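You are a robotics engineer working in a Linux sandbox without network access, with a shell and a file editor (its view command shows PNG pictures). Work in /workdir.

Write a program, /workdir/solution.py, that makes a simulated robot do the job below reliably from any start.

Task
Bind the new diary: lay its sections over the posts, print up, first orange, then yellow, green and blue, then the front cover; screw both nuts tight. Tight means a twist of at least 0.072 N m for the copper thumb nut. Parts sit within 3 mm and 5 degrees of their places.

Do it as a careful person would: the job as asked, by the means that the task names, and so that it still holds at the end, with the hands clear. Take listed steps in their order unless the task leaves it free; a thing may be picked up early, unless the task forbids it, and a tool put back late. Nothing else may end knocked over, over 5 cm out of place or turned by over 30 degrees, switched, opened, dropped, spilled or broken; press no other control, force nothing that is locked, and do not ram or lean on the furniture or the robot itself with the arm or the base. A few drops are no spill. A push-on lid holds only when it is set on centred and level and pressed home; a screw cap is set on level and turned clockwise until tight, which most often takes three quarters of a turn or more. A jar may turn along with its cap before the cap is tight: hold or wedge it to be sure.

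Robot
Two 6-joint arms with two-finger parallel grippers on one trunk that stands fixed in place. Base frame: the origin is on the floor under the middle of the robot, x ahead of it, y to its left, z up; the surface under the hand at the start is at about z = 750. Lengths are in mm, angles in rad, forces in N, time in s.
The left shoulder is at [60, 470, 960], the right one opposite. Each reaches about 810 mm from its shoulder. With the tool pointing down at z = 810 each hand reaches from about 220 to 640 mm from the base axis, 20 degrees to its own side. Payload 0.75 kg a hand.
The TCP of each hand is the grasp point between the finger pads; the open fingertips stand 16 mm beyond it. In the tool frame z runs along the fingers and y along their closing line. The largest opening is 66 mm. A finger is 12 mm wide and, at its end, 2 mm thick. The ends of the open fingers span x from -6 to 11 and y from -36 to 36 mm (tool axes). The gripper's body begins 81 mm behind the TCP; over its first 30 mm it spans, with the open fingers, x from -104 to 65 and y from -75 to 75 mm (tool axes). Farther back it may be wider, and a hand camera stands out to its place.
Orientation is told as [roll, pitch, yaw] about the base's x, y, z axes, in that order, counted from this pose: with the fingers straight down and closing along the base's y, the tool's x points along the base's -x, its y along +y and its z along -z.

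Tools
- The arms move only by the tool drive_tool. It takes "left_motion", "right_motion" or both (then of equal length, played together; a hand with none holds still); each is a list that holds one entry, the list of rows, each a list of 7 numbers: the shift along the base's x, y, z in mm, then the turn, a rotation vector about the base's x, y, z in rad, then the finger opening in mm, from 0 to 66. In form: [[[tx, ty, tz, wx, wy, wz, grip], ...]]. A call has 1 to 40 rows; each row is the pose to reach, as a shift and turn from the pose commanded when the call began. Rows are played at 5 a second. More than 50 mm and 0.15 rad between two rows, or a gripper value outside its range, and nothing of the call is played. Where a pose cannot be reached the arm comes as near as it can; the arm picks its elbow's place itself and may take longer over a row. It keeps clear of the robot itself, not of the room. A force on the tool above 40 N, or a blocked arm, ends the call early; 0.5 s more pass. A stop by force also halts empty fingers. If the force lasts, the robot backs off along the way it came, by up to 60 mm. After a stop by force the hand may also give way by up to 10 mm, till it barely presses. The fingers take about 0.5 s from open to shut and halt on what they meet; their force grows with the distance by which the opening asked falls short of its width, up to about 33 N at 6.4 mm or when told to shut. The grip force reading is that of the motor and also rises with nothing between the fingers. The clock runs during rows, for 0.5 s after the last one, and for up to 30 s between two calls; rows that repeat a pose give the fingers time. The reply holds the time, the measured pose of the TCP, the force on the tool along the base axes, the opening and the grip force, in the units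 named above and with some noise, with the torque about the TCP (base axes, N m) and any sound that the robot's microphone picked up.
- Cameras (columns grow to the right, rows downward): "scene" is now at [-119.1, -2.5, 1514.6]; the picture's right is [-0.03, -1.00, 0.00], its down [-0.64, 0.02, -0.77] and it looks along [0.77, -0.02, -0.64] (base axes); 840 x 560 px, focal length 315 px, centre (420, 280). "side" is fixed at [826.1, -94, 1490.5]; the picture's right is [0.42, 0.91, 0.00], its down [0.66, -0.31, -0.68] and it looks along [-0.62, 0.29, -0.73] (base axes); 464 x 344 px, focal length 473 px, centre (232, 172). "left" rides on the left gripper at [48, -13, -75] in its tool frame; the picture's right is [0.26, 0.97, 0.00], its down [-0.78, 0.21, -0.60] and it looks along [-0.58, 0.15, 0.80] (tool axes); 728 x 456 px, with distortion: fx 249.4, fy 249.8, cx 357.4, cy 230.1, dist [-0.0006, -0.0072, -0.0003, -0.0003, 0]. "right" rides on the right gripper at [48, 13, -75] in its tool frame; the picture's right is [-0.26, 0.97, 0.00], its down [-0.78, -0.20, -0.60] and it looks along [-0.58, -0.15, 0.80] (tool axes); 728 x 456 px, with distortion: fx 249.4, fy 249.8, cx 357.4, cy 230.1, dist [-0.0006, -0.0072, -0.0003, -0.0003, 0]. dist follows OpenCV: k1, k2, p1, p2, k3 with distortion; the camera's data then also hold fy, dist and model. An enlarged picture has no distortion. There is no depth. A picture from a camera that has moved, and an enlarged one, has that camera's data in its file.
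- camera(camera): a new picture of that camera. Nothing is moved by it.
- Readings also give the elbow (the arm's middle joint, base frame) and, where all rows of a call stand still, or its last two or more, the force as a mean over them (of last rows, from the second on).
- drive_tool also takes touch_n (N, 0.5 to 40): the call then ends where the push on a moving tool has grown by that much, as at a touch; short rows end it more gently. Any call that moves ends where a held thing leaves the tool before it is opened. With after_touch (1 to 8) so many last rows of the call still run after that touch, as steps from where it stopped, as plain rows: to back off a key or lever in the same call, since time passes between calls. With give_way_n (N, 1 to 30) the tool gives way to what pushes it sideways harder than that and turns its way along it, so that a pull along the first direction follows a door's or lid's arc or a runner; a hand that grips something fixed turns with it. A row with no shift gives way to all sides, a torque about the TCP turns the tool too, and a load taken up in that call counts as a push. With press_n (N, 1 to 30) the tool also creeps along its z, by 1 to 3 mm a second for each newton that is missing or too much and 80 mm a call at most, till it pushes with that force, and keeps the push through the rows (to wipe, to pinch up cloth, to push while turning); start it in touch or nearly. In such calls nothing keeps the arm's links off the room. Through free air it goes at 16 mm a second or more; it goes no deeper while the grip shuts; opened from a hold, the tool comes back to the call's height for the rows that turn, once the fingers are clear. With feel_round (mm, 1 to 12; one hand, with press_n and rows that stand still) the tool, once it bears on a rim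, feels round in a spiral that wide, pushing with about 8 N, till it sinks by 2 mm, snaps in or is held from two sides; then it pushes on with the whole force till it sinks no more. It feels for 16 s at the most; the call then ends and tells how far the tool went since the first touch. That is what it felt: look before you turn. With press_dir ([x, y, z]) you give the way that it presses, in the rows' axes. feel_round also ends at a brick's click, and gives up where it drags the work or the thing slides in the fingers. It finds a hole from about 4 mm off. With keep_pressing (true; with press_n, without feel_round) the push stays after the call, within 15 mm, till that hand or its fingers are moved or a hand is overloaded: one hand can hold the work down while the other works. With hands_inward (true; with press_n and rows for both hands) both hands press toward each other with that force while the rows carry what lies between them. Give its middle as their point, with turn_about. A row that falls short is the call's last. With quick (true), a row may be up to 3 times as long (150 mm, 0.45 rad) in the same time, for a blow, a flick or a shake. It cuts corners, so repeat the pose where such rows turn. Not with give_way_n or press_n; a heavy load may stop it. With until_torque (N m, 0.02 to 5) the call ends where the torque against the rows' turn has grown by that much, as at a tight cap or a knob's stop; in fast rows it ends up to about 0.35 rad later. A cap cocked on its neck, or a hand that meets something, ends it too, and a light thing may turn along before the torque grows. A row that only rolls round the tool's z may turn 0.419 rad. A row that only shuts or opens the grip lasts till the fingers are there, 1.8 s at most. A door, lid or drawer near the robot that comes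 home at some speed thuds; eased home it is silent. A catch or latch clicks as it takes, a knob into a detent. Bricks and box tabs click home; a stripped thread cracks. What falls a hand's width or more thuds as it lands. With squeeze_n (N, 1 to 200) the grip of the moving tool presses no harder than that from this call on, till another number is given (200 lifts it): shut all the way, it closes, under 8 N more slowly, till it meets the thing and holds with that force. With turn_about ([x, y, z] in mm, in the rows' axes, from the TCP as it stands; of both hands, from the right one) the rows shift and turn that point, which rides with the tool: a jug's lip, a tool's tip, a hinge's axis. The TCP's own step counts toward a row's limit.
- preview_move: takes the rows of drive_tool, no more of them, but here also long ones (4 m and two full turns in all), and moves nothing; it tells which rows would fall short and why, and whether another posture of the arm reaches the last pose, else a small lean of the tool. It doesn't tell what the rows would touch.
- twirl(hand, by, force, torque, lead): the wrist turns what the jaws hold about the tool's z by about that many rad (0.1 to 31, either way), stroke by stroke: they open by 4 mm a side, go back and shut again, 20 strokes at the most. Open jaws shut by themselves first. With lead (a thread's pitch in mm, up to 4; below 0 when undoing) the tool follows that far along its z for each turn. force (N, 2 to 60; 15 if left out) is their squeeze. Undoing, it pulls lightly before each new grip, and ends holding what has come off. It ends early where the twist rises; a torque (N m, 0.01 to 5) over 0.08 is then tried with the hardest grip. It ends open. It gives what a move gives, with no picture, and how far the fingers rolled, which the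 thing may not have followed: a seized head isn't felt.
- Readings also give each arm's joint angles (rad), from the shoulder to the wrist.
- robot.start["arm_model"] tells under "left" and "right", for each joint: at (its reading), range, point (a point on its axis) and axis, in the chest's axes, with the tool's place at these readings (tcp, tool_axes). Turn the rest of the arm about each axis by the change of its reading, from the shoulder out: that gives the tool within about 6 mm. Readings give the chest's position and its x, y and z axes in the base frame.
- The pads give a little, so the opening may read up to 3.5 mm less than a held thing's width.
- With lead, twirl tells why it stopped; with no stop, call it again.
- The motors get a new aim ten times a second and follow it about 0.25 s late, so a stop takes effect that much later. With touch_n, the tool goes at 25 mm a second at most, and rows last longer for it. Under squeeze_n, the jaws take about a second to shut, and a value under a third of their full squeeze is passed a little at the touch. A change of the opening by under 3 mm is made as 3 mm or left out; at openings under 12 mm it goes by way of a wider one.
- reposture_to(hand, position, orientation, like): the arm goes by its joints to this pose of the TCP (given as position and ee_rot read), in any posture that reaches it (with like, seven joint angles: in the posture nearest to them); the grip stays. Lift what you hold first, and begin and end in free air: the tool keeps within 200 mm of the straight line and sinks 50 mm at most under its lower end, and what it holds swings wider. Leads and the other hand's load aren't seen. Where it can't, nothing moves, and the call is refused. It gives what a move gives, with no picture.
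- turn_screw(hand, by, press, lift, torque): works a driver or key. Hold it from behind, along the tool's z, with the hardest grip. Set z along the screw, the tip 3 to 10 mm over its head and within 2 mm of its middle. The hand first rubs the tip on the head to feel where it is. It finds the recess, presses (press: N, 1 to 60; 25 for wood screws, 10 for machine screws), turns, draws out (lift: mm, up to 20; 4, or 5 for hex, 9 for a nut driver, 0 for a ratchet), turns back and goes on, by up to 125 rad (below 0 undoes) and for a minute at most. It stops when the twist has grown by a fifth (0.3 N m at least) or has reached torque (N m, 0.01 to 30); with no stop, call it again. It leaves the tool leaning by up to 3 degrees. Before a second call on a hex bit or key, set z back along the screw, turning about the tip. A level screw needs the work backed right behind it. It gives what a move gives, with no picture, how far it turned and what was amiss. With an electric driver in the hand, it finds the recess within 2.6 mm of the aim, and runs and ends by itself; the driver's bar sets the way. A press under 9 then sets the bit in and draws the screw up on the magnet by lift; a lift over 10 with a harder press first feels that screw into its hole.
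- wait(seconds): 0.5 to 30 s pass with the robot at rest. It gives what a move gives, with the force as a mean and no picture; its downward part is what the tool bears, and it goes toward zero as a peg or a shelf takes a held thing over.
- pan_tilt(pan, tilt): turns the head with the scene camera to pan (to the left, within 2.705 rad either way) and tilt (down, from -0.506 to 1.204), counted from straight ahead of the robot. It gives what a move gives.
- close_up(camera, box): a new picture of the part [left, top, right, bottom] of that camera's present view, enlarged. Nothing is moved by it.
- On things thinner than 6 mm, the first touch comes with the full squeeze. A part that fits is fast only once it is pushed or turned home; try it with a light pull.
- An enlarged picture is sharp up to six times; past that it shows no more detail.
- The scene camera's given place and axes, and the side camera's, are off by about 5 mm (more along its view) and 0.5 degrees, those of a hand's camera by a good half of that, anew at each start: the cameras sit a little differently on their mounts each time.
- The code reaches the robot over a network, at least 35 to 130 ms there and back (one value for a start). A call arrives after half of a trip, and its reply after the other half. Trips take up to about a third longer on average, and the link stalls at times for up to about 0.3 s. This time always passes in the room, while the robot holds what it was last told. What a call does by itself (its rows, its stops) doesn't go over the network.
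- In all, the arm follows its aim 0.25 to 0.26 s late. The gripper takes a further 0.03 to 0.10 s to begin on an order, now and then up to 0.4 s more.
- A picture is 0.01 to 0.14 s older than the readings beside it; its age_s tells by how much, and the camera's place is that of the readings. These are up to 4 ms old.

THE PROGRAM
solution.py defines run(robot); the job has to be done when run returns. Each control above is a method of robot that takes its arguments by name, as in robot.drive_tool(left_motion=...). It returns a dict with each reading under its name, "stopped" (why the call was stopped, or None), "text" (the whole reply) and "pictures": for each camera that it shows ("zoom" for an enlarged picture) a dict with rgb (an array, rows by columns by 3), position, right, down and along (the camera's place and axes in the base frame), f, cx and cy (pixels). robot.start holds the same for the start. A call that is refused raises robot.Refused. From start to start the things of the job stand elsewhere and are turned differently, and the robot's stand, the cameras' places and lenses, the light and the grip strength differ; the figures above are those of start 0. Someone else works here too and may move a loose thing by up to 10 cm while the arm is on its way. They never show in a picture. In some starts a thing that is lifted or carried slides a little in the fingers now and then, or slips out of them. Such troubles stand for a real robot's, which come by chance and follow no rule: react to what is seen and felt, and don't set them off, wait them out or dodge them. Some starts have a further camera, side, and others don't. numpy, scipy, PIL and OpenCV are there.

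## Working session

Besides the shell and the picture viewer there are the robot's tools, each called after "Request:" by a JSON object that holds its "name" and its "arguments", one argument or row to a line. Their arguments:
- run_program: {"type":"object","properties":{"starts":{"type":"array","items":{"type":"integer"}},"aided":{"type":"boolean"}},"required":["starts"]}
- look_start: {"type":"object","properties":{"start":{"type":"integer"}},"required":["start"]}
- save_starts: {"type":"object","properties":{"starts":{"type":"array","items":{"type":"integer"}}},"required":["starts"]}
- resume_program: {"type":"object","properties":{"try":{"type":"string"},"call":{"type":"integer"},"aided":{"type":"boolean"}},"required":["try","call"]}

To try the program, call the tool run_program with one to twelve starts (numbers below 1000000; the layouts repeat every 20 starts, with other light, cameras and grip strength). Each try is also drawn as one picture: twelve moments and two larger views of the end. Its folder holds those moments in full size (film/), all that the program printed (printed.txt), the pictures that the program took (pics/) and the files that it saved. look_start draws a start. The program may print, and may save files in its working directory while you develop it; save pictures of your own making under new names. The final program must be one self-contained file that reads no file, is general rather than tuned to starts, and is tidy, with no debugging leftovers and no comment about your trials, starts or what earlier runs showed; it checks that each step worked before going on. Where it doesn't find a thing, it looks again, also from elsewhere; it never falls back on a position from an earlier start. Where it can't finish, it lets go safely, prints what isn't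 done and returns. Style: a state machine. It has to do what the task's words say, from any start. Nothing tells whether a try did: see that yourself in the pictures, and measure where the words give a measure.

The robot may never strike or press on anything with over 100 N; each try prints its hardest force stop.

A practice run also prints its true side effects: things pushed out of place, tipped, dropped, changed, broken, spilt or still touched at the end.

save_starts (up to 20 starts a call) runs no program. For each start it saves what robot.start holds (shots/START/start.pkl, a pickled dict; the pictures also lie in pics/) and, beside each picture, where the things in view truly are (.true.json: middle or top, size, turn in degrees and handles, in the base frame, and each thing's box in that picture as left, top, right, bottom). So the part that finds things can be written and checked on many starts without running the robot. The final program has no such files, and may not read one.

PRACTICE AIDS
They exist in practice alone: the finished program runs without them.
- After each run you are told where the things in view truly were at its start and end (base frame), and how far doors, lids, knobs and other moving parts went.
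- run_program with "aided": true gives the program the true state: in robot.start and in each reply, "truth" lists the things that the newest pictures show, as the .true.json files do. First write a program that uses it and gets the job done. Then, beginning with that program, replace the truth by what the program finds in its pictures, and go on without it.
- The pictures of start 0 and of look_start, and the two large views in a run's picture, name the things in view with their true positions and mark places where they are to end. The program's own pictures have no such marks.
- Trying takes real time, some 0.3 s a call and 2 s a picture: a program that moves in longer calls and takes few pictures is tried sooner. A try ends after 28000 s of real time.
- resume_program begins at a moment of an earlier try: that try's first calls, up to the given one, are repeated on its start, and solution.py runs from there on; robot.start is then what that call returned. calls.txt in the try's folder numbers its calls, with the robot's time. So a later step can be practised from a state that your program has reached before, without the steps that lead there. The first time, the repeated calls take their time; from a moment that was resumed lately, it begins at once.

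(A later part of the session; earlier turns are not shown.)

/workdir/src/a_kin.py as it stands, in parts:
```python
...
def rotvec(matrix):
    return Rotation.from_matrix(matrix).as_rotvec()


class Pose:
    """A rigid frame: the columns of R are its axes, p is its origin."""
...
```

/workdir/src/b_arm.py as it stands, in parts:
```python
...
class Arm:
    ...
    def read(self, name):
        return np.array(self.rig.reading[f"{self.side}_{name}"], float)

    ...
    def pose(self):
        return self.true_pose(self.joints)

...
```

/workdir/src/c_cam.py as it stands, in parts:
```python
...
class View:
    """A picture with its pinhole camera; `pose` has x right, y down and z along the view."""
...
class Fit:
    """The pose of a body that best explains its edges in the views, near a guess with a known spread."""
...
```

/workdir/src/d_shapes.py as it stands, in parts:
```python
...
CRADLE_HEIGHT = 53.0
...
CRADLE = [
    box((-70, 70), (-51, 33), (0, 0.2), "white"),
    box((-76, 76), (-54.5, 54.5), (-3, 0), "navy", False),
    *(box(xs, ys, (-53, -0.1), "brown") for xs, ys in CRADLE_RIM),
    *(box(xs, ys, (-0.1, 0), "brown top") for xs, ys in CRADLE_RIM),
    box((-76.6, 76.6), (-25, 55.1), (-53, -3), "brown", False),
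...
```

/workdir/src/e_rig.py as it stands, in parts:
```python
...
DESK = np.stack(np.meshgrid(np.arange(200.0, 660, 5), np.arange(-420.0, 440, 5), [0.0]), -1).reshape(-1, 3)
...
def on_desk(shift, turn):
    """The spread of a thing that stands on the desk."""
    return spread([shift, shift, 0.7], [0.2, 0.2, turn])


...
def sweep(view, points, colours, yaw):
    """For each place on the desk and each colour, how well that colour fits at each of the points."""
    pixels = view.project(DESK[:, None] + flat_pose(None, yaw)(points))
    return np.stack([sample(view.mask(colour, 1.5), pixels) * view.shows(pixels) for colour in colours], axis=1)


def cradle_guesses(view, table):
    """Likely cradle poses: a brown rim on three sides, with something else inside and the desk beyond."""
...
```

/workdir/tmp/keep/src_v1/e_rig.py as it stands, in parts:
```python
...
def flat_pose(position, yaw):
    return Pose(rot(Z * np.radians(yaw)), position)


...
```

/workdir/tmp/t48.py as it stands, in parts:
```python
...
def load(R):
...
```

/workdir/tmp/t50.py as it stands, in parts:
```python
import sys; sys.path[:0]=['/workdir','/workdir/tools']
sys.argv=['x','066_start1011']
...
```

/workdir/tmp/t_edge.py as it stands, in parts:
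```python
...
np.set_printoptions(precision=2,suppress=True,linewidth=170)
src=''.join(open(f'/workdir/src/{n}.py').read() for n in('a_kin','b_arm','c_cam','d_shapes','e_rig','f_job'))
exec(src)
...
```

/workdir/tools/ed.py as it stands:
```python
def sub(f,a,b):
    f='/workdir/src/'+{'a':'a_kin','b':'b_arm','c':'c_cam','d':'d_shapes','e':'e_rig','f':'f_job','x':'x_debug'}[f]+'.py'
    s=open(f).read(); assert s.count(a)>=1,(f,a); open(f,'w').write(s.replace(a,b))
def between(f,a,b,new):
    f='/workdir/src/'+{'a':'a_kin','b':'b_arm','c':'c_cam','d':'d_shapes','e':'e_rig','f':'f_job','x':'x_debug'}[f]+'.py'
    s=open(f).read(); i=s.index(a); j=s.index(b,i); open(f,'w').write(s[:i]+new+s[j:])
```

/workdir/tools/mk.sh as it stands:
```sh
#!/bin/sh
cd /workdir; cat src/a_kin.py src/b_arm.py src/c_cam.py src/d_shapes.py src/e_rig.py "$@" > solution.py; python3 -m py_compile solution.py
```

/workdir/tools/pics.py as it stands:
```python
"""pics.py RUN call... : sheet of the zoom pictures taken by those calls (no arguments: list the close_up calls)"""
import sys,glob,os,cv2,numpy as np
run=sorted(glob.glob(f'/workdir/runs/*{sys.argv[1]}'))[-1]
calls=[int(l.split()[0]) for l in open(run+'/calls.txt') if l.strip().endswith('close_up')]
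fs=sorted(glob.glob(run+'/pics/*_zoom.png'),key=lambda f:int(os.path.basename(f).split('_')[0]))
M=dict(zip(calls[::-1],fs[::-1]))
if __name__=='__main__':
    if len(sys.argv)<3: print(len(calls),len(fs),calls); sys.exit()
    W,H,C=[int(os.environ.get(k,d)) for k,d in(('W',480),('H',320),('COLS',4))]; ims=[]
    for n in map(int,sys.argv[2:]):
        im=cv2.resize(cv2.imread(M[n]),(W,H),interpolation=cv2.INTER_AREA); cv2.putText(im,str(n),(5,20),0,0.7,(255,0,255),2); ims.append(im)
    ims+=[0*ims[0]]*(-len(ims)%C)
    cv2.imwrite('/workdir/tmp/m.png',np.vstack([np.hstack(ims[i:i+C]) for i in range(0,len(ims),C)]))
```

```bash
cd /workdir; W=840 H=560 COLS=2 python3 tools/pics.py 078_start1022 9 16; sed -n '/^COLOURS\|^def colour_cast/,/^class Solid/p' src/c_cam.py | head -110
```

```text
def colour_cast(rgb):
    """The tint of a camera, taken from the bright, nearly grey parts of a picture."""
    pixels = rgb[::3, ::3].reshape(-1, 3).astype(float)
    pixels = pixels[(pixels.max(1) < 248) & (pixels.min(1) > 0.7 * pixels.max(1))]
    if len(pixels) < 100:
        return np.ones(3)
    bright = np.median(pixels[pixels.min(1) >= 0.7 * np.percentile(pixels.min(1), 97)], axis=0)
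    return bright / bright.mean()


class View:
    """A picture with its pinhole camera; `pose` has x right, y down and z along the view."""

    def __init__(self, picture, cast, scale=1.0):
        self.f, self.centre = scale * picture["f"], scale * np.array([picture["cx"], picture["cy"]]) - 0.5
        self.pose = frame(picture["down"], picture["along"], picture["position"])
        self.rgb = cv2.resize(np.ascontiguousarray(picture["rgb"], np.uint8), None, fx=scale, fy=scale,
                              interpolation=cv2.INTER_AREA)
        self.size = np.array(self.rgb.shape[1::-1])
        self.light = cv2.GaussianBlur((self.rgb / np.float32(255)) ** GAMMA, (0, 0), 0.7)
        smooth = cv2.GaussianBlur(self.rgb / cast.astype(np.float32), (0, 0), 0.8)
        self.hue, self.chroma, value = cv2.split(cv2.cvtColor(smooth, cv2.COLOR_RGB2HSV))
        self.value = value / max(np.percentile(value[::4, ::4], 95), 120)
        self.masks = {}

    def project(self, points):
        local = self.pose.inv()(points)
        return self.centre + self.f * local[..., :2] / np.maximum(local[..., 2:], 1e-3)

    def shows(self, pixels, border=4):
        return np.all((pixels > border) & (pixels < self.size - 1 - border), axis=-1)

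    def rays(self, pixels):
        flat = (np.asarray(pixels, float) - self.centre) / self.f
        return unit(np.concatenate([flat, np.ones_like(flat[..., :1])], -1) @ self.pose.R.T)

    def on_level(self, pixels, height):
        rays = self.rays(pixels)
        return self.pose.p + rays * (height - self.pose.p[2]) / rays[..., 2:]

    def mask(self, colour, blur=0.0):
        """How much each pixel looks like the named colour, from 0 to 1."""
        if (colour, blur) not in self.masks:
            if blur:
                mask = cv2.GaussianBlur(self.mask(colour), (0, 0), blur)
            else:
                (hue, sure, out), chroma, value = PALETTE[colour.split()[0]]
                mask = ramp(np.abs((self.hue - hue + 180) % 360 - 180), out, sure)
                for channel, (a, b, c, d) in ((self.chroma, chroma), (self.value, value)):
                    mask = mask * ramp(channel, a, b) * ramp(channel, d, c)
            self.masks[colour, blur] = mask.astype(np.float32)
        return self.masks[colour, blur]


# Hue (middle, sure within, out beyond), then saturation and brightness (from, full, full, to).
PALETTE = {
    "white": ((0, 181, 182), (-1, 0, 0.2, 0.33), (0.35, 0.55, 8, 9)),
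    "orange": ((24, 9, 15), (0.5, 0.66, 1, 2), (0.12, 0.22, 8, 9)),
    "yellow": ((53, 10, 17), (0.35, 0.55, 1, 2), (0.12, 0.22, 8, 9)),
    "green": ((115, 32, 45), (0.18, 0.3, 1, 2), (0.12, 0.22, 8, 9)),
    "blue": ((211, 10, 18), (0.3, 0.45, 1, 2), (0.2, 0.32, 8, 9)),
    "navy": ((235, 25, 70), (0.03, 0.16, 1, 2), (-1, 0, 0.38, 0.55)),
    "brown": ((20, 16, 30), (0.14, 0.26, 0.6, 0.75), (-1, 0, 0.6, 0.85)),
    "wood": ((30, 10, 18), (0.3, 0.45, 0.75, 0.9), (-1, 0, 0.8, 1.0)),
    "copper": ((20, 12, 20), (0.25, 0.42, 1, 2), (0.1, 0.2, 8, 9)),
    "black": ((0, 181, 182), (-1, 0, 0.45, 0.7), (-1, 0, 0.28, 0.42)),
}
# Reflections and shadows turn these grey, so any edge counts for them.
GLOSSY = ("brown", "brown top", "navy", "navy top")


# ---------------------------------------------------------------- fitting shapes to pictures

class Solid:
```

View /workdir/tmp/m.png

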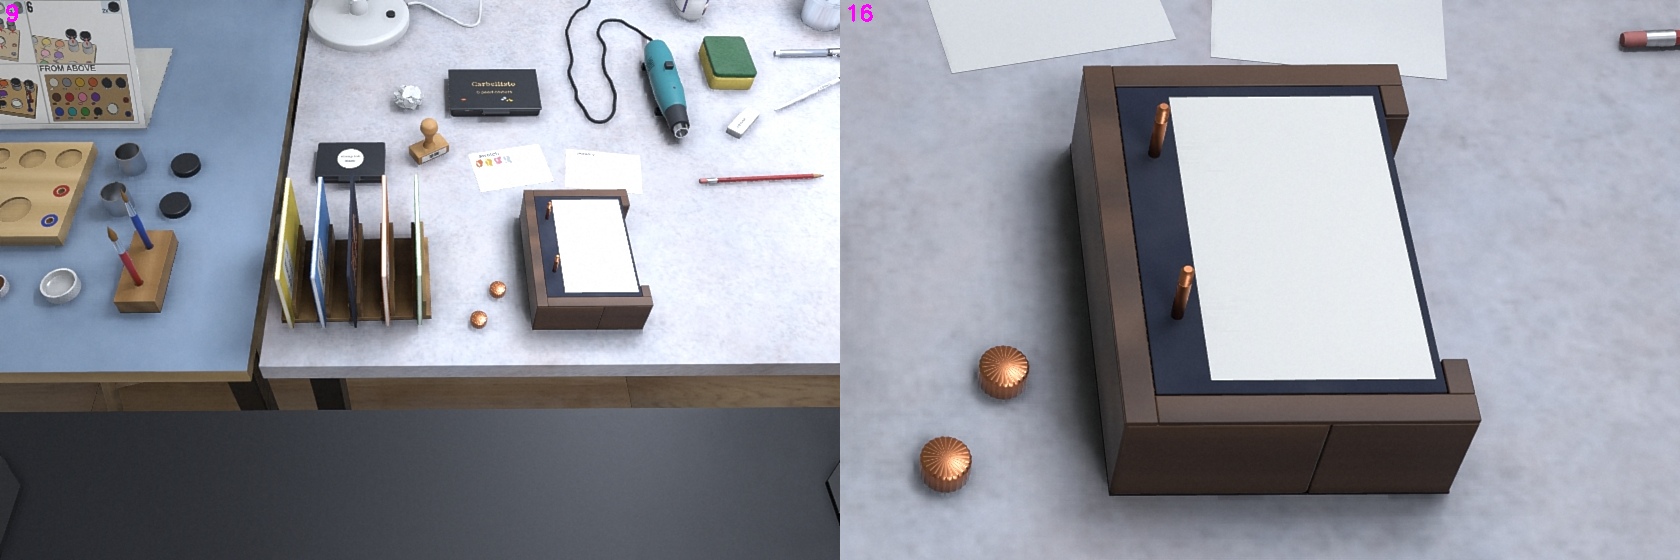

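```bash
cd /workdir; ls tools; cat > tmp/t_cr.py <<'E'
import pickle,json,sys,time,glob
import numpy as np, cv2
np.set_printoptions(precision=2,suppress=True,linewidth=170)
exec(''.join(open(f'/workdir/src/{n}.py').read() for n in('a_kin','b_arm','c_cam','d_shapes','e_rig','f_job')))
sys.path.insert(0,'/workdir/tools'); sys.argv=['x','078_start1022']
from pics import M
L=pickle.load(open('/workdir/runs/078_start1022/log.pkl','rb')); f=L['fits'][0]
f0=sorted(M)[0]; print(f0,M[f0])
p=json.load(open(M[f0].replace('.png','.json'))); p['rgb']=cv2.imread(M[f0])[...,::-1]
if 'f' not in p: print(p.keys())
v=View(p,f['views'][0][2]); v.pose=Pose(*f['views'][0][1])
for g in cradle_guesses(v,750):
    a=Fit([v],CRADLE,g,on_desk(8,4)); b=Fit([v],CRADLE,a.pose,on_desk(8,4)); c=Fit([v],CRADLE,g,on_desk(20,6))
    print(g.p,np.degrees(rotvec(g.R))[2],[(x.pose.p,round(x.quality,2)) for x in (a,b,c)])
E
python3 tmp/t_cr.py
```

```text
calib.py
common.py
d.sh
e.py
ed.py
mk.sh
model.py
mont.py
moves.py
mv.py
p.sh
pics.py
q.sh
reg.py
s.sh
show.py
snap.py
9 /workdir/runs/078_start1022/pics/010_zoom.png
[275. 120. 803.] 0.0 [(array([297.64, 118.61, 803.09]), np.float64(0.39)), (array([297.68, 118.6 , 803.1 ]), np.float64(0.38)), (array([297.71, 118.62, 803.02]), np.float64(0.39))]
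[285.  75. 803.] 4.999999999999999 [(array([297.7 ,  81.92, 803.08]), np.float64(0.28)), (array([297.63,  88.2 , 803.1 ]), np.float64(0.31)), (array([297.67, 118.61, 803.03]), np.float64(0.38))]
```

```bash
cd /workdir; PYTHONPATH=tools python3 - <<'E'
from ed import *
between('e','''    found = []
    for yaw in range(-40, 41, 5):''','''

def sorter_guesses''','''    yaws, places = range(-40, 41, 5), DESK + Z * (table + CRADLE_HEIGHT)
    brown = (sweep(view, np.array(rim + rest) + Z * (table + CRADLE_HEIGHT), ["brown"], yaw)[:, 0] for yaw in yaws)
    scores = np.array([fits[:, :len(rim)].mean(1) - fits[:, len(rim):].mean(1) for fits in brown])
    guesses = []
    for _ in range(3):
        turns = np.argsort(-scores.max(1))[:1 if guesses else 2]
        guesses += [flat_pose(places[scores[turn].argmax()], yaws[turn]) for turn in turns]
        scores[:, np.linalg.norm(places - guesses[-1].p, axis=1) < 80] = -1
    return guesses
''')
E
sed -n '/^def cradle_guesses/,/^def sorter_guesses/p' src/e_rig.py; time python3 tmp/t_cr.py
```

```text
def cradle_guesses(view, table):
    """Likely cradle poses: a brown rim on three sides, with something else inside and the desk beyond."""
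    rim = [(x, y, 0) for x in (-82, 82) for y in range(-55, 61, 23)] + [(x, 61, 0) for x in range(-60, 61, 24)]
    rest = [(x, y, 0) for x in (-40, 0, 40) for y in (-35, 0, 22)] + [(-20, -75, 0), (0, -75, 0)]
    rest += [(104, y, 0) for y in (-40, 0, 40)] + [(x, 96, 0) for x in (-40, 0, 40)]
    yaws, places = range(-40, 41, 5), DESK + Z * (table + CRADLE_HEIGHT)
    brown = (sweep(view, np.array(rim + rest) + Z * (table + CRADLE_HEIGHT), ["brown"], yaw)[:, 0] for yaw in yaws)
    scores = np.array([fits[:, :len(rim)].mean(1) - fits[:, len(rim):].mean(1) for fits in brown])
    guesses = []
    for _ in range(3):
        turns = np.argsort(-scores.max(1))[:1 if guesses else 2]
        guesses += [flat_pose(places[scores[turn].argmax()], yaws[turn]) for turn in turns]
        scores[:, np.linalg.norm(places - guesses[-1].p, axis=1) < 80] = -1
    return guesses


def sorter_guesses(view, table, parts):
9 /workdir/runs/078_start1022/pics/010_zoom.png
[275. 120. 803.] 0.0 [(array([297.64, 118.61, 803.09]), np.float64(0.39)), (array([297.68, 118.6 , 803.1 ]), np.float64(0.38)), (array([297.71, 118.62, 803.02]), np.float64(0.39))]
[285.  75. 803.] 4.999999999999999 [(array([297.7 ,  81.92, 803.08]), np.float64(0.28)), (array([297.63,  88.2 , 803.1 ]), np.float64(0.31)), (array([297.67, 118.61, 803.03]), np.float64(0.38))]
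[ 390. -200.  803.] 0.0 [(array([ 399.34, -198.74,  802.81]), np.float64(0.88)), (array([ 399.5 , -198.79,  802.61]), np.float64(0.88)), (array([ 399.37, -198.75,  802.77]), np.float64(0.88))]
[285. 280. 803.] -14.999999999999998 [(array([299.28, 287.95, 803.1 ]), np.float64(0.15)), (array([296.66, 283.16, 803.08]), np.float64(0.2)), (array([296.94, 236.58, 802.96]), np.float64(0.33))]
real	0m4.432s
user	0m4.529s
sys	0m0.175s
```

```bash
cd /workdir; tools/mk.sh src/f_job.py; awk 'length>120' solution.py | wc -l; python3 -m pyflakes solution.py 2>&1 | head; mkdir -p tmp/keep/src_v15; cp src/*.py tmp/keep/src_v15/; cp solution.py tmp/keep/final_v15.py; diff tmp/keep/final_v14.py solution.py | grep -c '^[<>]'
```

```text
0
python3.13: No module named pyflakes
33
```

Request:
{"name": "run_program", "arguments": {
  "starts": [1030,1032,1033,1034,1035,1036,1037,1038,1040,1042,1043,1044]
}}

```text
start 1030: the program ran to its end; ended at 1469 s after 752 calls; force stops 0; side effects: none; picture: runs/079_start1030/film.png
truly, at the start (base frame, mm): orange diary section middle [324.0, 89.0, 810.0], turned -88.0 degrees; yellow diary section middle [319.0, 203.0, 810.0], turned -88.0 degrees; green diary section middle [325.0, 51.0, 810.0], turned -88.0 degrees; blue diary section middle [320.0, 165.0, 810.0], turned -88.0 degrees; front cover middle [322.0, 127.0, 812.0], turned 92.0 degrees; copper thumb nut middle [461.0, -18.0, 755.0], turned 153.0 degrees; copper thumb nut middle [276.0, -29.0, 755.0], turned 149.0 degrees; back cover middle [355.0, -147.0, 816.0], turned -90.0 degrees; binding cradle middle [355.0, -146.0, 776.0], turned -90.0 degrees; letter sorter middle [322.0, 127.0, 770.0], turned -88.0 degrees; january card middle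 [524.0, -205.0, 750.0], turned -98.0 degrees; swatch card middle [532.0, -75.0, 750.0], turned -79.0 degrees; rubber stamp middle [560.0, 40.0, 781.0], turned -59.0 degrees; red travel brush middle [327.0, 398.0, 811.0], turned -90.0 degrees; blue travel brush middle [383.0, 398.0, 811.0], turned -90.0 degrees; ink pad lid middle [534.0, 150.0, 765.0], turned to -0.0 degrees (shut 0.0, open 175.0)
truly, at the end (base frame, mm): orange diary section middle [352.0, -154.0, 805.0], turned -91.0 degrees; yellow diary section middle [352.0, -154.0, 810.0], turned -90.0 degrees; green diary section middle [353.0, -154.0, 815.0], turned -90.0 degrees; blue diary section middle [352.0, -154.0, 820.0], turned -90.0 degrees; front cover middle [352.0, -156.0, 824.0], turned -90.0 degrees; copper thumb nut middle [312.0, -113.0, 831.0], turned -62.0 degrees; copper thumb nut middle [392.0, -114.0, 831.0], turned 47.0 degrees; red travel brush middle [327.0, 398.0, 811.0], turned -90.0 degrees; blue travel brush middle [383.0, 398.0, 811.0], turned -90.0 degrees; brush holder middle [355.0, 398.0, 753.0], turned -90.0 degrees; mixing dish middle [335.0, 503.0, 748.0], turned -90.0 degrees; steel water pot middle [470.0, 463.0, 757.0], turned -90.0 degrees; water pot lid middle [470.0, 388.0, 745.0], turned -90.0 degrees; pencil middle [505.0, -420.0, 754.0], turned -87.0 degrees; back cover middle [352.0, -156.0, 816.0], turned -91.0 degrees; steel water pot middle [545.0, 463.0, 757.0], turned -90.0 degrees
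truly, parts that move: ink pad lid turns from 0 (shut) to 175 (open) degrees: -0 at the start, -0 to -0 on the way, -0 at the end; paint tin lid turns from 0 (shut) to 115 (open) degrees: -0 at the start, -0 to -0 on the way, -0 at the end
The diary is bound; the nuts bear 0.27 and 0.13 N m.

start 1032: the program ran to its end; ended at 1532 s after 791 calls; force stops 0; side effects: none; picture: runs/079_start1032/film.png
truly, at the start (base frame, mm): orange diary section middle [374.0, 134.0, 810.0], turned -98.0 degrees; yellow diary section middle [391.0, 247.0, 810.0], turned -98.0 degrees; green diary section middle [369.0, 97.0, 810.0], turned -98.0 degrees; blue diary section middle [385.0, 210.0, 810.0], turned -98.0 degrees; front cover middle [380.0, 172.0, 812.0], turned 82.0 degrees; copper thumb nut middle [248.0, 35.0, 755.0], turned 158.0 degrees; copper thumb nut middle [377.0, 11.0, 755.0], turned -179.0 degrees; back cover middle [355.0, -97.0, 816.0], turned -90.0 degrees; binding cradle middle [355.0, -96.0, 776.0], turned -90.0 degrees; letter sorter middle [380.0, 172.0, 770.0], turned -98.0 degrees; red travel brush middle [327.0, 448.0, 811.0], turned -90.0 degrees; blue travel brush middle [383.0, 448.0, 811.0], turned -90.0 degrees; ink pad lid middle [534.0, 200.0, 765.0], turned to -0.0 degrees (shut 0.0, open 175.0); ink pad middle [535.0, 200.0, 756.0], turned -90.0 degrees; brush holder middle [355.0, 448.0, 753.0], turned -90.0 degrees; january card middle [524.0, -155.0, 750.0], turned -98.0 degrees
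truly, at the end (base frame, mm): orange diary section middle [353.0, -105.0, 805.0], turned -88.0 degrees; yellow diary section middle [353.0, -105.0, 810.0], turned -88.0 degrees; green diary section middle [353.0, -105.0, 815.0], turned -88.0 degrees; blue diary section middle [353.0, -105.0, 820.0], turned -88.0 degrees; front cover middle [352.0, -107.0, 824.0], turned -88.0 degrees; copper thumb nut middle [391.0, -63.0, 831.0], turned 157.0 degrees; copper thumb nut middle [311.0, -66.0, 831.0], turned 102.0 degrees; red travel brush middle [327.0, 448.0, 811.0], turned -90.0 degrees; blue travel brush middle [383.0, 448.0, 811.0], turned -90.0 degrees; brush holder middle [355.0, 448.0, 753.0], turned -90.0 degrees; mixing dish middle [335.0, 553.0, 748.0], turned -90.0 degrees; water pot lid middle [470.0, 438.0, 745.0], turned -90.0 degrees; steel water pot middle [470.0, 513.0, 757.0], turned -90.0 degrees; pencil middle [505.0, -370.0, 754.0], turned -87.0 degrees; letter sorter middle [380.0, 172.0, 770.0], turned -98.0 degrees; water pot lid middle [545.0, 438.0, 745.0], turned -90.0 degrees
truly, parts that move: ink pad lid turns from 0 (shut) to 175 (open) degrees: -0 at the start, -0 to -0 on the way, -0 at the end; paint tin lid turns from 0 (shut) to 115 (open) degrees: -0 at the start, -0 to -0 on the way, -0 at the end
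The diary is bound; the nuts bear 0.17 and 0.13 N m.

start 1033: the program ran to its end; ended at 1639 s after 787 calls; force stops 0; side effects: none; picture: runs/079_start1033/film.png
truly, at the start (base frame, mm): orange diary section middle [383.0, 14.0, 810.0], turned -89.0 degrees; yellow diary section middle [382.0, 128.0, 810.0], turned -89.0 degrees; green diary section middle [383.0, -24.0, 810.0], turned -89.0 degrees; blue diary section middle [382.0, 90.0, 810.0], turned -89.0 degrees; front cover middle [383.0, 52.0, 812.0], turned 91.0 degrees; copper thumb nut middle [352.0, -91.0, 755.0], turned 148.0 degrees; copper thumb nut middle [263.0, 81.0, 755.0], turned 116.0 degrees; back cover middle [355.0, -197.0, 816.0], turned -90.0 degrees; binding cradle middle [355.0, -196.0, 776.0], turned -90.0 degrees; letter sorter middle [383.0, 52.0, 770.0], turned -89.0 degrees; ink pad lid middle [534.0, 100.0, 765.0], turned to -0.0 degrees (shut 0.0, open 175.0); swatch card middle [532.0, -125.0, 750.0], turned -79.0 degrees; red travel brush middle [327.0, 348.0, 811.0], turned -90.0 degrees; ink pad middle [535.0, 100.0, 756.0], turned -90.0 degrees; blue travel brush middle [383.0, 348.0, 811.0], turned -90.0 degrees; january card middle [524.0, -255.0, 750.0], turned -98.0 degrees
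truly, at the end (base frame, mm): orange diary section middle [354.0, -201.0, 805.0], turned -91.0 degrees; yellow diary section middle [354.0, -201.0, 810.0], turned -91.0 degrees; green diary section middle [354.0, -201.0, 815.0], turned -91.0 degrees; blue diary section middle [354.0, -201.0, 820.0], turned -90.0 degrees; front cover middle [354.0, -203.0, 824.0], turned -91.0 degrees; copper thumb nut middle [394.0, -161.0, 831.0], turned 50.0 degrees; copper thumb nut middle [314.0, -161.0, 831.0], turned -3.0 degrees; red travel brush middle [327.0, 348.0, 811.0], turned -90.0 degrees; blue travel brush middle [383.0, 348.0, 811.0], turned -90.0 degrees; mixing dish middle [335.0, 453.0, 748.0], turned -90.0 degrees; brush holder middle [355.0, 348.0, 753.0], turned -90.0 degrees; back cover middle [354.0, -204.0, 816.0], turned -90.0 degrees; steel water pot middle [470.0, 413.0, 757.0], turned -90.0 degrees; water pot lid middle [470.0, 338.0, 745.0], turned -90.0 degrees; pencil middle [505.0, -470.0, 754.0], turned -87.0 degrees; binding cradle middle [354.0, -202.0, 776.0], turned -90.0 degrees
truly, parts that move: ink pad lid turns from 0 (shut) to 175 (open) degrees: -0 at the start, -0 to -0 on the way, -0 at the end; paint tin lid turns from 0 (shut) to 115 (open) degrees: -0 at the start, -0 to -0 on the way, -0 at the end
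PICK_NUT: the nut has slid in the fingers
The diary is bound; the nuts bear 0.12 and 0.12 N m.

start 1034: the program ran to its end; ended at 1618 s after 767 calls; force stops 0; side effects: none; picture: runs/079_start1034/film.png
truly, at the start (base frame, mm): orange diary section middle [376.0, 166.0, 810.0], turned -95.0 degrees; yellow diary section middle [387.0, 280.0, 810.0], turned -95.0 degrees; green diary section middle [372.0, 129.0, 810.0], turned -95.0 degrees; blue diary section middle [383.0, 242.0, 810.0], turned -95.0 degrees; front cover middle [379.0, 204.0, 812.0], turned 85.0 degrees; copper thumb nut middle [253.0, 156.0, 755.0], turned -149.0 degrees; copper thumb nut middle [311.0, 56.0, 755.0], turned -111.0 degrees; back cover middle [355.0, -47.0, 816.0], turned -90.0 degrees; binding cradle middle [355.0, -46.0, 776.0], turned -90.0 degrees; january card middle [524.0, -105.0, 750.0], turned -98.0 degrees; swatch card middle [532.0, 25.0, 750.0], turned -79.0 degrees; letter sorter middle [379.0, 204.0, 770.0], turned -95.0 degrees; rubber stamp middle [560.0, 140.0, 781.0], turned -59.0 degrees; ink pad lid middle [534.0, 250.0, 765.0], turned to -0.0 degrees (shut 0.0, open 175.0); ink pad middle [535.0, 250.0, 756.0], turned -90.0 degrees; red travel brush middle [327.0, 498.0, 811.0], turned -90.0 degrees
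truly, at the end (base frame, mm): orange diary section middle [371.0, -46.0, 807.0], turned -86.0 degrees; yellow diary section middle [371.0, -46.0, 812.0], turned -86.0 degrees; green diary section middle [371.0, -46.0, 817.0], turned -86.0 degrees; blue diary section middle [372.0, -46.0, 822.0], turned -86.0 degrees; front cover middle [372.0, -49.0, 826.0], turned -86.0 degrees; copper thumb nut middle [281.0, 61.0, 755.0], turned -41.0 degrees; copper thumb nut middle [408.0, -3.0, 838.0], turned -94.0 degrees; red travel brush middle [327.0, 498.0, 811.0], turned -90.0 degrees; blue travel brush middle [383.0, 498.0, 811.0], turned -90.0 degrees; brush holder middle [355.0, 498.0, 753.0], turned -90.0 degrees; mixing dish middle [335.0, 603.0, 748.0], turned -90.0 degrees; water pot lid middle [470.0, 488.0, 745.0], turned -90.0 degrees; steel water pot middle [470.0, 563.0, 757.0], turned -90.0 degrees; letter sorter middle [379.0, 205.0, 770.0], turned -96.0 degrees; pencil middle [505.0, -320.0, 754.0], turned -87.0 degrees; water pot lid middle [545.0, 488.0, 745.0], turned -90.0 degrees
truly, parts that move: ink pad lid turns from 0 (shut) to 175 (open) degrees: -0 at the start, -0 to -0 on the way, -0 at the end; paint tin lid turns from 0 (shut) to 115 (open) degrees: -0 at the start, -0 to -0 on the way, -0 at the end
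RUN_DOWN: the nut is not where it was expected
RETURN_TO_NUT: neither the nut nor its post is in view
RETURN_TO_NUT: neither the nut nor its post is in view
RETURN_TO_NUT: neither the nut nor its post is in view
RETURN_TO_NUT: neither the nut nor its post is in view
RETURN_TO_NUT: neither the nut nor its post is in view
RETURN_TO_NUT: neither the nut nor its post is in view
RETURN_TO_NUT: neither the nut nor its post is in view
RETURN_TO_NUT: neither the nut nor its post is in view
SET_NUT: the right hand is held back
SET_NUT: the nut has slid in the fingers
PICK_NUT: the nut has slid in the fingers
PICK_NUT: the right hand does not hold the nut
Not done: the near nut is not on its post; the far nut is not on its post.

start 1035: the program ran to its end; ended at 1740 s after 877 calls; force stops 0; side effects: none; picture: runs/079_start1035/film.png
truly, at the start (base frame, mm): orange diary section middle [416.0, 132.0, 810.0], turned -92.0 degrees; yellow diary section middle [419.0, 246.0, 810.0], turned -92.0 degrees; green diary section middle [415.0, 94.0, 810.0], turned -92.0 degrees; blue diary section middle [418.0, 208.0, 810.0], turned -92.0 degrees; front cover middle [417.0, 170.0, 812.0], turned 88.0 degrees; copper thumb nut middle [319.0, 28.0, 755.0], turned -155.0 degrees; copper thumb nut middle [312.0, 109.0, 755.0], turned -62.0 degrees; red travel brush middle [377.0, 448.0, 811.0], turned -90.0 degrees; blue travel brush middle [433.0, 448.0, 811.0], turned -90.0 degrees; letter sorter middle [417.0, 170.0, 770.0], turned -92.0 degrees; back cover middle [405.0, -97.0, 816.0], turned -90.0 degrees; brush holder middle [405.0, 448.0, 753.0], turned -90.0 degrees; binding cradle middle [405.0, -96.0, 776.0], turned -90.0 degrees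; water pot lid middle [520.0, 438.0, 745.0], turned -90.0 degrees; ink pad lid middle [584.0, 200.0, 765.0], turned to -0.0 degrees (shut 0.0, open 175.0); ink pad middle [585.0, 200.0, 756.0], turned -90.0 degrees
truly, at the end (base frame, mm): orange diary section middle [404.0, -98.0, 805.0], turned -89.0 degrees; yellow diary section middle [404.0, -99.0, 810.0], turned -89.0 degrees; green diary section middle [404.0, -99.0, 815.0], turned -89.0 degrees; blue diary section middle [404.0, -99.0, 820.0], turned -89.0 degrees; front cover middle [403.0, -101.0, 824.0], turned -89.0 degrees; copper thumb nut middle [443.0, -58.0, 831.0], turned 13.0 degrees; copper thumb nut middle [363.0, -59.0, 831.0], turned -115.0 degrees; red travel brush middle [377.0, 448.0, 811.0], turned -90.0 degrees; blue travel brush middle [433.0, 448.0, 811.0], turned -90.0 degrees; brush holder middle [405.0, 448.0, 753.0], turned -90.0 degrees; mixing dish middle [385.0, 553.0, 748.0], turned -90.0 degrees; water pot lid middle [520.0, 438.0, 745.0], turned -90.0 degrees; steel water pot middle [520.0, 513.0, 757.0], turned -90.0 degrees; letter sorter middle [416.0, 172.0, 770.0], turned -93.0 degrees; pencil middle [555.0, -370.0, 754.0], turned -87.0 degrees; water pot lid middle [595.0, 438.0, 745.0], turned -90.0 degrees
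truly, parts that move: ink pad lid turns from 0 (shut) to 175 (open) degrees: -0 at the start, -0 to -0 on the way, -0 at the end; paint tin lid turns from 0 (shut) to 115 (open) degrees: -0 at the start, -0 to -0 on the way, -0 at the end
PICK_NUT: the right arm was stopped: stopped in row 7 (right hand): the held thing left the tool; the commanded pose is now the measured one
PICK_NUT: the right arm was stopped: stopped in row 7 (right hand): the held thing left the tool; the commanded pose is now the measured one
The diary is bound; the nuts bear 0.12 and 0.12 N m.

start 1036: the program ran to its end; ended at 1690 s after 871 calls; force stops 0; side effects: none; picture: runs/079_start1036/film.png
truly, at the start (base frame, mm): orange diary section middle [475.0, 74.0, 810.0], turned -84.0 degrees; yellow diary section middle [462.0, 188.0, 810.0], turned -84.0 degrees; green diary section middle [479.0, 37.0, 810.0], turned -84.0 degrees; blue diary section middle [466.0, 150.0, 810.0], turned -84.0 degrees; front cover middle [470.0, 112.0, 812.0], turned 96.0 degrees; copper thumb nut middle [364.0, 131.0, 755.0], turned -9.0 degrees; copper thumb nut middle [501.0, -46.0, 755.0], turned -24.0 degrees; letter sorter middle [470.0, 112.0, 770.0], turned -84.0 degrees; back cover middle [455.0, -147.0, 816.0], turned -90.0 degrees; red travel brush middle [427.0, 398.0, 811.0], turned -90.0 degrees; binding cradle middle [455.0, -146.0, 776.0], turned -90.0 degrees; blue travel brush middle [483.0, 398.0, 811.0], turned -90.0 degrees; ink pad lid middle [634.0, 150.0, 765.0], turned to -0.0 degrees (shut 0.0, open 175.0); ink pad middle [635.0, 150.0, 756.0], turned -90.0 degrees; brush holder middle [455.0, 398.0, 753.0], turned -90.0 degrees; rubber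 stamp middle [660.0, 40.0, 781.0], turned -59.0 degrees
truly, at the end (base frame, mm): orange diary section middle [453.0, -152.0, 805.0], turned -89.0 degrees; yellow diary section middle [452.0, -151.0, 810.0], turned -90.0 degrees; green diary section middle [452.0, -151.0, 815.0], turned -89.0 degrees; blue diary section middle [453.0, -151.0, 820.0], turned -89.0 degrees; front cover middle [453.0, -153.0, 824.0], turned -90.0 degrees; copper thumb nut middle [412.0, -111.0, 831.0], turned 147.0 degrees; copper thumb nut middle [492.0, -111.0, 831.0], turned -108.0 degrees; red travel brush middle [427.0, 398.0, 811.0], turned -90.0 degrees; blue travel brush middle [483.0, 398.0, 811.0], turned -90.0 degrees; brush holder middle [455.0, 398.0, 753.0], turned -90.0 degrees; mixing dish middle [435.0, 503.0, 748.0], turned -90.0 degrees; steel water pot middle [570.0, 463.0, 757.0], turned -90.0 degrees; back cover middle [452.0, -153.0, 816.0], turned -90.0 degrees; water pot lid middle [570.0, 388.0, 745.0], turned -90.0 degrees; pencil middle [605.0, -420.0, 754.0], turned -87.0 degrees; binding cradle middle [452.0, -152.0, 776.0], turned -90.0 degrees
truly, parts that move: ink pad lid turns from 0 (shut) to 175 (open) degrees: -0 at the start, -0 to -0 on the way, -0 at the end; paint tin lid turns from 0 (shut) to 115 (open) degrees: -0 at the start, -0 to -0 on the way, -0 at the end
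The diary is bound; the nuts bear 0.19 and 0.12 N m.

start 1037: the program ran to its end; ended at 1555 s after 789 calls; force stops 0; side effects: none; picture: runs/079_start1037/film.png
truly, at the start (base frame, mm): orange diary section middle [381.0, 30.0, 810.0], turned -110.0 degrees; yellow diary section middle [419.0, 137.0, 810.0], turned -110.0 degrees; green diary section middle [368.0, -6.0, 810.0], turned -110.0 degrees; blue diary section middle [407.0, 101.0, 810.0], turned -110.0 degrees; front cover middle [394.0, 66.0, 812.0], turned 70.0 degrees; copper thumb nut middle [495.0, -93.0, 755.0], turned 19.0 degrees; copper thumb nut middle [547.0, 12.0, 755.0], turned -107.0 degrees; back cover middle [405.0, -197.0, 816.0], turned -90.0 degrees; letter sorter middle [394.0, 66.0, 770.0], turned -110.0 degrees; binding cradle middle [405.0, -196.0, 776.0], turned -90.0 degrees; red travel brush middle [377.0, 348.0, 811.0], turned -90.0 degrees; blue travel brush middle [433.0, 348.0, 811.0], turned -90.0 degrees; brush holder middle [405.0, 348.0, 753.0], turned -90.0 degrees; ink pad lid middle [584.0, 100.0, 765.0], turned to -0.0 degrees (shut 0.0, open 175.0); ink pad middle [585.0, 100.0, 756.0], turned -90.0 degrees; water pot lid middle [520.0, 338.0, 745.0], turned -90.0 degrees
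truly, at the end (base frame, mm): orange diary section middle [402.0, -201.0, 805.0], turned -89.0 degrees; yellow diary section middle [403.0, -200.0, 810.0], turned -89.0 degrees; green diary section middle [403.0, -201.0, 815.0], turned -89.0 degrees; blue diary section middle [403.0, -201.0, 820.0], turned -89.0 degrees; front cover middle [402.0, -203.0, 824.0], turned -89.0 degrees; copper thumb nut middle [442.0, -160.0, 831.0], turned -84.0 degrees; copper thumb nut middle [362.0, -161.0, 831.0], turned 39.0 degrees; red travel brush middle [377.0, 348.0, 811.0], turned -90.0 degrees; blue travel brush middle [433.0, 348.0, 811.0], turned -90.0 degrees; mixing dish middle [385.0, 453.0, 748.0], turned -90.0 degrees; brush holder middle [405.0, 348.0, 753.0], turned -90.0 degrees; back cover middle [403.0, -203.0, 816.0], turned -89.0 degrees; steel water pot middle [520.0, 413.0, 757.0], turned -90.0 degrees; binding cradle middle [403.0, -201.0, 776.0], turned -89.0 degrees; water pot lid middle [520.0, 338.0, 745.0], turned -90.0 degrees; pencil middle [555.0, -470.0, 754.0], turned -87.0 degrees
truly, parts that move: ink pad lid turns from 0 (shut) to 175 (open) degrees: -0 at the start, -0 to -0 on the way, -0 at the end; paint tin lid turns from 0 (shut) to 115 (open) degrees: -0 at the start, -0 to -0 on the way, -0 at the end
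The diary is bound; the nuts bear 0.15 and 0.13 N m.

start 1038: the program ran to its end; ended at 1598 s after 798 calls; force stops 0; side effects: none; picture: runs/079_start1038/film.png
truly, at the start (base frame, mm): orange diary section middle [384.0, 78.0, 810.0], turned -82.0 degrees; yellow diary section middle [368.0, 191.0, 810.0], turned -82.0 degrees; green diary section middle [390.0, 41.0, 810.0], turned -82.0 degrees; blue diary section middle [374.0, 153.0, 810.0], turned -82.0 degrees; front cover middle [379.0, 116.0, 812.0], turned 98.0 degrees; copper thumb nut middle [333.0, -32.0, 755.0], turned -79.0 degrees; copper thumb nut middle [427.0, -31.0, 755.0], turned 4.0 degrees; back cover middle [355.0, -147.0, 816.0], turned -90.0 degrees; binding cradle middle [355.0, -146.0, 776.0], turned -90.0 degrees; letter sorter middle [379.0, 116.0, 770.0], turned -82.0 degrees; red travel brush middle [327.0, 398.0, 811.0], turned -90.0 degrees; swatch card middle [532.0, -75.0, 750.0], turned -79.0 degrees; blue travel brush middle [383.0, 398.0, 811.0], turned -90.0 degrees; january card middle [524.0, -205.0, 750.0], turned -98.0 degrees; rubber stamp middle [560.0, 40.0, 781.0], turned -59.0 degrees; ink pad lid middle [534.0, 150.0, 765.0], turned to -0.0 degrees (shut 0.0, open 175.0)
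truly, at the end (base frame, mm): orange diary section middle [347.0, -160.0, 805.0], turned -91.0 degrees; yellow diary section middle [347.0, -160.0, 810.0], turned -91.0 degrees; green diary section middle [346.0, -160.0, 815.0], turned -91.0 degrees; blue diary section middle [346.0, -160.0, 820.0], turned -90.0 degrees; front cover middle [346.0, -161.0, 824.0], turned -90.0 degrees; copper thumb nut middle [387.0, -120.0, 831.0], turned -175.0 degrees; copper thumb nut middle [307.0, -119.0, 831.0], turned -100.0 degrees; red travel brush middle [327.0, 398.0, 811.0], turned -90.0 degrees; blue travel brush middle [383.0, 398.0, 811.0], turned -90.0 degrees; brush holder middle [355.0, 398.0, 753.0], turned -90.0 degrees; mixing dish middle [335.0, 503.0, 748.0], turned -90.0 degrees; steel water pot middle [470.0, 463.0, 757.0], turned -90.0 degrees; water pot lid middle [470.0, 388.0, 745.0], turned -90.0 degrees; pencil middle [505.0, -420.0, 754.0], turned -87.0 degrees; back cover middle [346.0, -162.0, 816.0], turned -90.0 degrees; steel water pot middle [545.0, 463.0, 757.0], turned -90.0 degrees
truly, parts that move: ink pad lid turns from 0 (shut) to 175 (open) degrees: -0 at the start, -0 to -0 on the way, -0 at the end; paint tin lid turns from 0 (shut) to 115 (open) degrees: -0 at the start, -0 to -0 on the way, -0 at the end
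The diary is bound; the nuts bear 0.13 and 0.12 N m.

start 1040: the program ran to its end; ended at 1794 s after 921 calls; force stops 0; side effects: none; picture: runs/079_start1040/film.png
truly, at the start (base frame, mm): orange diary section middle [389.0, 193.0, 810.0], turned -93.0 degrees; yellow diary section middle [394.0, 307.0, 810.0], turned -93.0 degrees; green diary section middle [387.0, 155.0, 810.0], turned -93.0 degrees; blue diary section middle [392.0, 269.0, 810.0], turned -93.0 degrees; front cover middle [390.0, 231.0, 812.0], turned 87.0 degrees; copper thumb nut middle [494.0, 171.0, 755.0], turned -21.0 degrees; copper thumb nut middle [372.0, 65.0, 755.0], turned -143.0 degrees; back cover middle [405.0, -47.0, 816.0], turned -90.0 degrees; binding cradle middle [405.0, -46.0, 776.0], turned -90.0 degrees; letter sorter middle [390.0, 231.0, 770.0], turned -93.0 degrees; january card middle [574.0, -105.0, 750.0], turned -98.0 degrees; swatch card middle [582.0, 25.0, 750.0], turned -79.0 degrees; red travel brush middle [377.0, 498.0, 811.0], turned -90.0 degrees; blue travel brush middle [433.0, 498.0, 811.0], turned -90.0 degrees; rubber stamp middle [610.0, 140.0, 781.0], turned -59.0 degrees; brush holder middle [405.0, 498.0, 753.0], turned -90.0 degrees
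truly, at the end (base frame, mm): orange diary section middle [403.0, -51.0, 805.0], turned -89.0 degrees; yellow diary section middle [403.0, -51.0, 810.0], turned -89.0 degrees; green diary section middle [403.0, -51.0, 815.0], turned -89.0 degrees; blue diary section middle [403.0, -51.0, 820.0], turned -89.0 degrees; front cover middle [403.0, -53.0, 824.0], turned -90.0 degrees; copper thumb nut middle [362.0, -11.0, 831.0], turned -146.0 degrees; copper thumb nut middle [442.0, -10.0, 831.0], turned -130.0 degrees; red travel brush middle [377.0, 498.0, 811.0], turned -90.0 degrees; blue travel brush middle [433.0, 498.0, 811.0], turned -90.0 degrees; brush holder middle [405.0, 498.0, 753.0], turned -90.0 degrees; mixing dish middle [385.0, 603.0, 748.0], turned -90.0 degrees; letter sorter middle [390.0, 232.0, 770.0], turned -93.0 degrees; water pot lid middle [520.0, 488.0, 745.0], turned -90.0 degrees; steel water pot middle [520.0, 563.0, 757.0], turned -90.0 degrees; pencil middle [555.0, -320.0, 754.0], turned -87.0 degrees; water pot lid middle [595.0, 488.0, 745.0], turned -90.0 degrees
truly, parts that move: ink pad lid turns from 0 (shut) to 175 (open) degrees: -0 at the start, -0 to -0 on the way, -0 at the end; paint tin lid turns from 0 (shut) to 115 (open) degrees: -0 at the start, -0 to -0 on the way, -0 at the end
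PICK_NUT: the nut is not where it was expected
The diary is bound; the nuts bear 0.15 and 0.14 N m.

start 1042: the program ran to its end; ended at 1458 s after 722 calls; force stops 0; side effects: none; picture: runs/079_start1042/film.png
truly, at the start (base frame, mm): orange diary section middle [391.0, 43.0, 810.0], turned -88.0 degrees; yellow diary section middle [388.0, 157.0, 810.0], turned -88.0 degrees; green diary section middle [392.0, 5.0, 810.0], turned -88.0 degrees; blue diary section middle [389.0, 119.0, 810.0], turned -88.0 degrees; front cover middle [390.0, 81.0, 812.0], turned 92.0 degrees; copper thumb nut middle [371.0, -92.0, 755.0], turned 29.0 degrees; copper thumb nut middle [328.0, -67.0, 755.0], turned -160.0 degrees; letter sorter middle [390.0, 81.0, 770.0], turned -88.0 degrees; back cover middle [405.0, -197.0, 816.0], turned -90.0 degrees; binding cradle middle [405.0, -196.0, 776.0], turned -90.0 degrees; red travel brush middle [377.0, 348.0, 811.0], turned -90.0 degrees; blue travel brush middle [433.0, 348.0, 811.0], turned -90.0 degrees; brush holder middle [405.0, 348.0, 753.0], turned -90.0 degrees; ink pad lid middle [584.0, 100.0, 765.0], turned to -0.0 degrees (shut 0.0, open 175.0); ink pad middle [585.0, 100.0, 756.0], turned -90.0 degrees
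truly, at the end (base frame, mm): orange diary section middle [403.0, -201.0, 805.0], turned -90.0 degrees; yellow diary section middle [403.0, -201.0, 810.0], turned -91.0 degrees; green diary section middle [403.0, -202.0, 815.0], turned -90.0 degrees; blue diary section middle [403.0, -202.0, 820.0], turned -90.0 degrees; front cover middle [403.0, -204.0, 824.0], turned -91.0 degrees; copper thumb nut middle [443.0, -161.0, 831.0], turned -157.0 degrees; copper thumb nut middle [363.0, -161.0, 831.0], turned -99.0 degrees; red travel brush middle [377.0, 348.0, 811.0], turned -90.0 degrees; blue travel brush middle [433.0, 348.0, 811.0], turned -90.0 degrees; mixing dish middle [385.0, 453.0, 748.0], turned -90.0 degrees; brush holder middle [405.0, 348.0, 753.0], turned -90.0 degrees; back cover middle [403.0, -203.0, 816.0], turned -90.0 degrees; steel water pot middle [520.0, 413.0, 757.0], turned -90.0 degrees; binding cradle middle [403.0, -202.0, 776.0], turned -90.0 degrees; water pot lid middle [520.0, 338.0, 745.0], turned -90.0 degrees; pencil middle [555.0, -470.0, 754.0], turned -87.0 degrees
truly, parts that move: ink pad lid turns from 0 (shut) to 175 (open) degrees: -0 at the start, -0 to -0 on the way, -0 at the end; paint tin lid turns from 0 (shut) to 115 (open) degrees: -0 at the start, -0 to -0 on the way, -0 at the end
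PICK_NUT: the nut is not where it was expected
The diary is bound; the nuts bear 0.17 and 0.17 N m.

start 1043: the program ran to its end; ended at 1848 s after 959 calls; force stops 0; side effects: none; picture: runs/079_start1043/film.png
truly, at the start (base frame, mm): orange diary section middle [376.0, 189.0, 810.0], turned -85.0 degrees; yellow diary section middle [366.0, 303.0, 810.0], turned -85.0 degrees; green diary section middle [380.0, 151.0, 810.0], turned -85.0 degrees; blue diary section middle [369.0, 265.0, 810.0], turned -85.0 degrees; front cover middle [373.0, 227.0, 812.0], turned 95.0 degrees; copper thumb nut middle [549.0, 117.0, 755.0], turned -122.0 degrees; copper thumb nut middle [491.0, 55.0, 755.0], turned 142.0 degrees; blue travel brush middle [433.0, 498.0, 811.0], turned -90.0 degrees; red travel brush middle [377.0, 498.0, 811.0], turned -90.0 degrees; back cover middle [405.0, -47.0, 816.0], turned -90.0 degrees; brush holder middle [405.0, 498.0, 753.0], turned -90.0 degrees; binding cradle middle [405.0, -46.0, 776.0], turned -90.0 degrees; water pot lid middle [520.0, 488.0, 745.0], turned -90.0 degrees; letter sorter middle [373.0, 227.0, 770.0], turned -85.0 degrees; ink pad lid middle [584.0, 250.0, 765.0], turned to -0.0 degrees (shut 0.0, open 175.0); ink pad middle [585.0, 250.0, 756.0], turned -90.0 degrees
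truly, at the end (base frame, mm): orange diary section middle [397.0, -62.0, 805.0], turned -91.0 degrees; yellow diary section middle [397.0, -62.0, 810.0], turned -91.0 degrees; green diary section middle [397.0, -62.0, 815.0], turned -91.0 degrees; blue diary section middle [397.0, -62.0, 820.0], turned -91.0 degrees; front cover middle [397.0, -65.0, 824.0], turned -90.0 degrees; copper thumb nut middle [358.0, -22.0, 831.0], turned -13.0 degrees; copper thumb nut middle [438.0, -23.0, 831.0], turned -53.0 degrees; red travel brush middle [377.0, 498.0, 811.0], turned -90.0 degrees; blue travel brush middle [433.0, 498.0, 811.0], turned -90.0 degrees; brush holder middle [405.0, 498.0, 753.0], turned -90.0 degrees; mixing dish middle [385.0, 603.0, 748.0], turned -90.0 degrees; letter sorter middle [372.0, 229.0, 770.0], turned -85.0 degrees; water pot lid middle [520.0, 488.0, 745.0], turned -90.0 degrees; steel water pot middle [520.0, 563.0, 757.0], turned -90.0 degrees; pencil middle [555.0, -320.0, 754.0], turned -87.0 degrees; water pot lid middle [595.0, 488.0, 745.0], turned -90.0 degrees
truly, parts that move: ink pad lid turns from 0 (shut) to 175 (open) degrees: -0 at the start, -0 to -0 on the way, -0 at the end; paint tin lid turns from 0 (shut) to 115 (open) degrees: -0 at the start, -0 to -0 on the way, -0 at the end
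SET_NUT: the nut has slid in the fingers
The diary is bound; the nuts bear 0.14 and 0.11 N m.

start 1044: the program ran to its end; ended at 1737 s after 926 calls; force stops 0; side effects: none; picture: runs/079_start1044/film.png
truly, at the start (base frame, mm): orange diary section middle [386.0, 109.0, 810.0], turned -87.0 degrees; yellow diary section middle [379.0, 223.0, 810.0], turned -87.0 degrees; green diary section middle [388.0, 71.0, 810.0], turned -87.0 degrees; blue diary section middle [381.0, 185.0, 810.0], turned -87.0 degrees; front cover middle [383.0, 147.0, 812.0], turned 93.0 degrees; copper thumb nut middle [423.0, 17.0, 755.0], turned 22.0 degrees; copper thumb nut middle [474.0, 23.0, 755.0], turned -98.0 degrees; red travel brush middle [377.0, 448.0, 811.0], turned -90.0 degrees; blue travel brush middle [433.0, 448.0, 811.0], turned -90.0 degrees; back cover middle [405.0, -97.0, 816.0], turned -90.0 degrees; letter sorter middle [383.0, 147.0, 770.0], turned -87.0 degrees; binding cradle middle [405.0, -96.0, 776.0], turned -90.0 degrees; brush holder middle [405.0, 448.0, 753.0], turned -90.0 degrees; ink pad lid middle [584.0, 200.0, 765.0], turned to -0.0 degrees (shut 0.0, open 175.0); water pot lid middle [520.0, 438.0, 745.0], turned -90.0 degrees; ink pad middle [585.0, 200.0, 756.0], turned -90.0 degrees
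truly, at the end (base frame, mm): orange diary section middle [401.0, -98.0, 805.0], turned -89.0 degrees; yellow diary section middle [400.0, -99.0, 810.0], turned -89.0 degrees; green diary section middle [401.0, -98.0, 815.0], turned -89.0 degrees; blue diary section middle [401.0, -98.0, 820.0], turned -88.0 degrees; front cover middle [402.0, -101.0, 824.0], turned -87.0 degrees; copper thumb nut middle [440.0, -57.0, 831.0], turned -70.0 degrees; copper thumb nut middle [360.0, -59.0, 831.0], turned 137.0 degrees; red travel brush middle [377.0, 448.0, 811.0], turned -90.0 degrees; blue travel brush middle [433.0, 448.0, 811.0], turned -90.0 degrees; brush holder middle [405.0, 448.0, 753.0], turned -90.0 degrees; mixing dish middle [385.0, 553.0, 748.0], turned -90.0 degrees; water pot lid middle [520.0, 438.0, 745.0], turned -90.0 degrees; steel water pot middle [520.0, 513.0, 757.0], turned -90.0 degrees; pencil middle [555.0, -370.0, 754.0], turned -87.0 degrees; letter sorter middle [383.0, 147.0, 770.0], turned -87.0 degrees; back cover middle [401.0, -101.0, 816.0], turned -88.0 degrees
truly, parts that move: ink pad lid turns from 0 (shut) to 175 (open) degrees: -0 at the start, -0 to -0 on the way, -0 at the end; paint tin lid turns from 0 (shut) to 115 (open) degrees: -0 at the start, -0 to -0 on the way, -0 at the end
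SET_NUT: the right hand does not hold the nut
The diary is bound; the nuts bear 0.18 and 0.13 N m.
```

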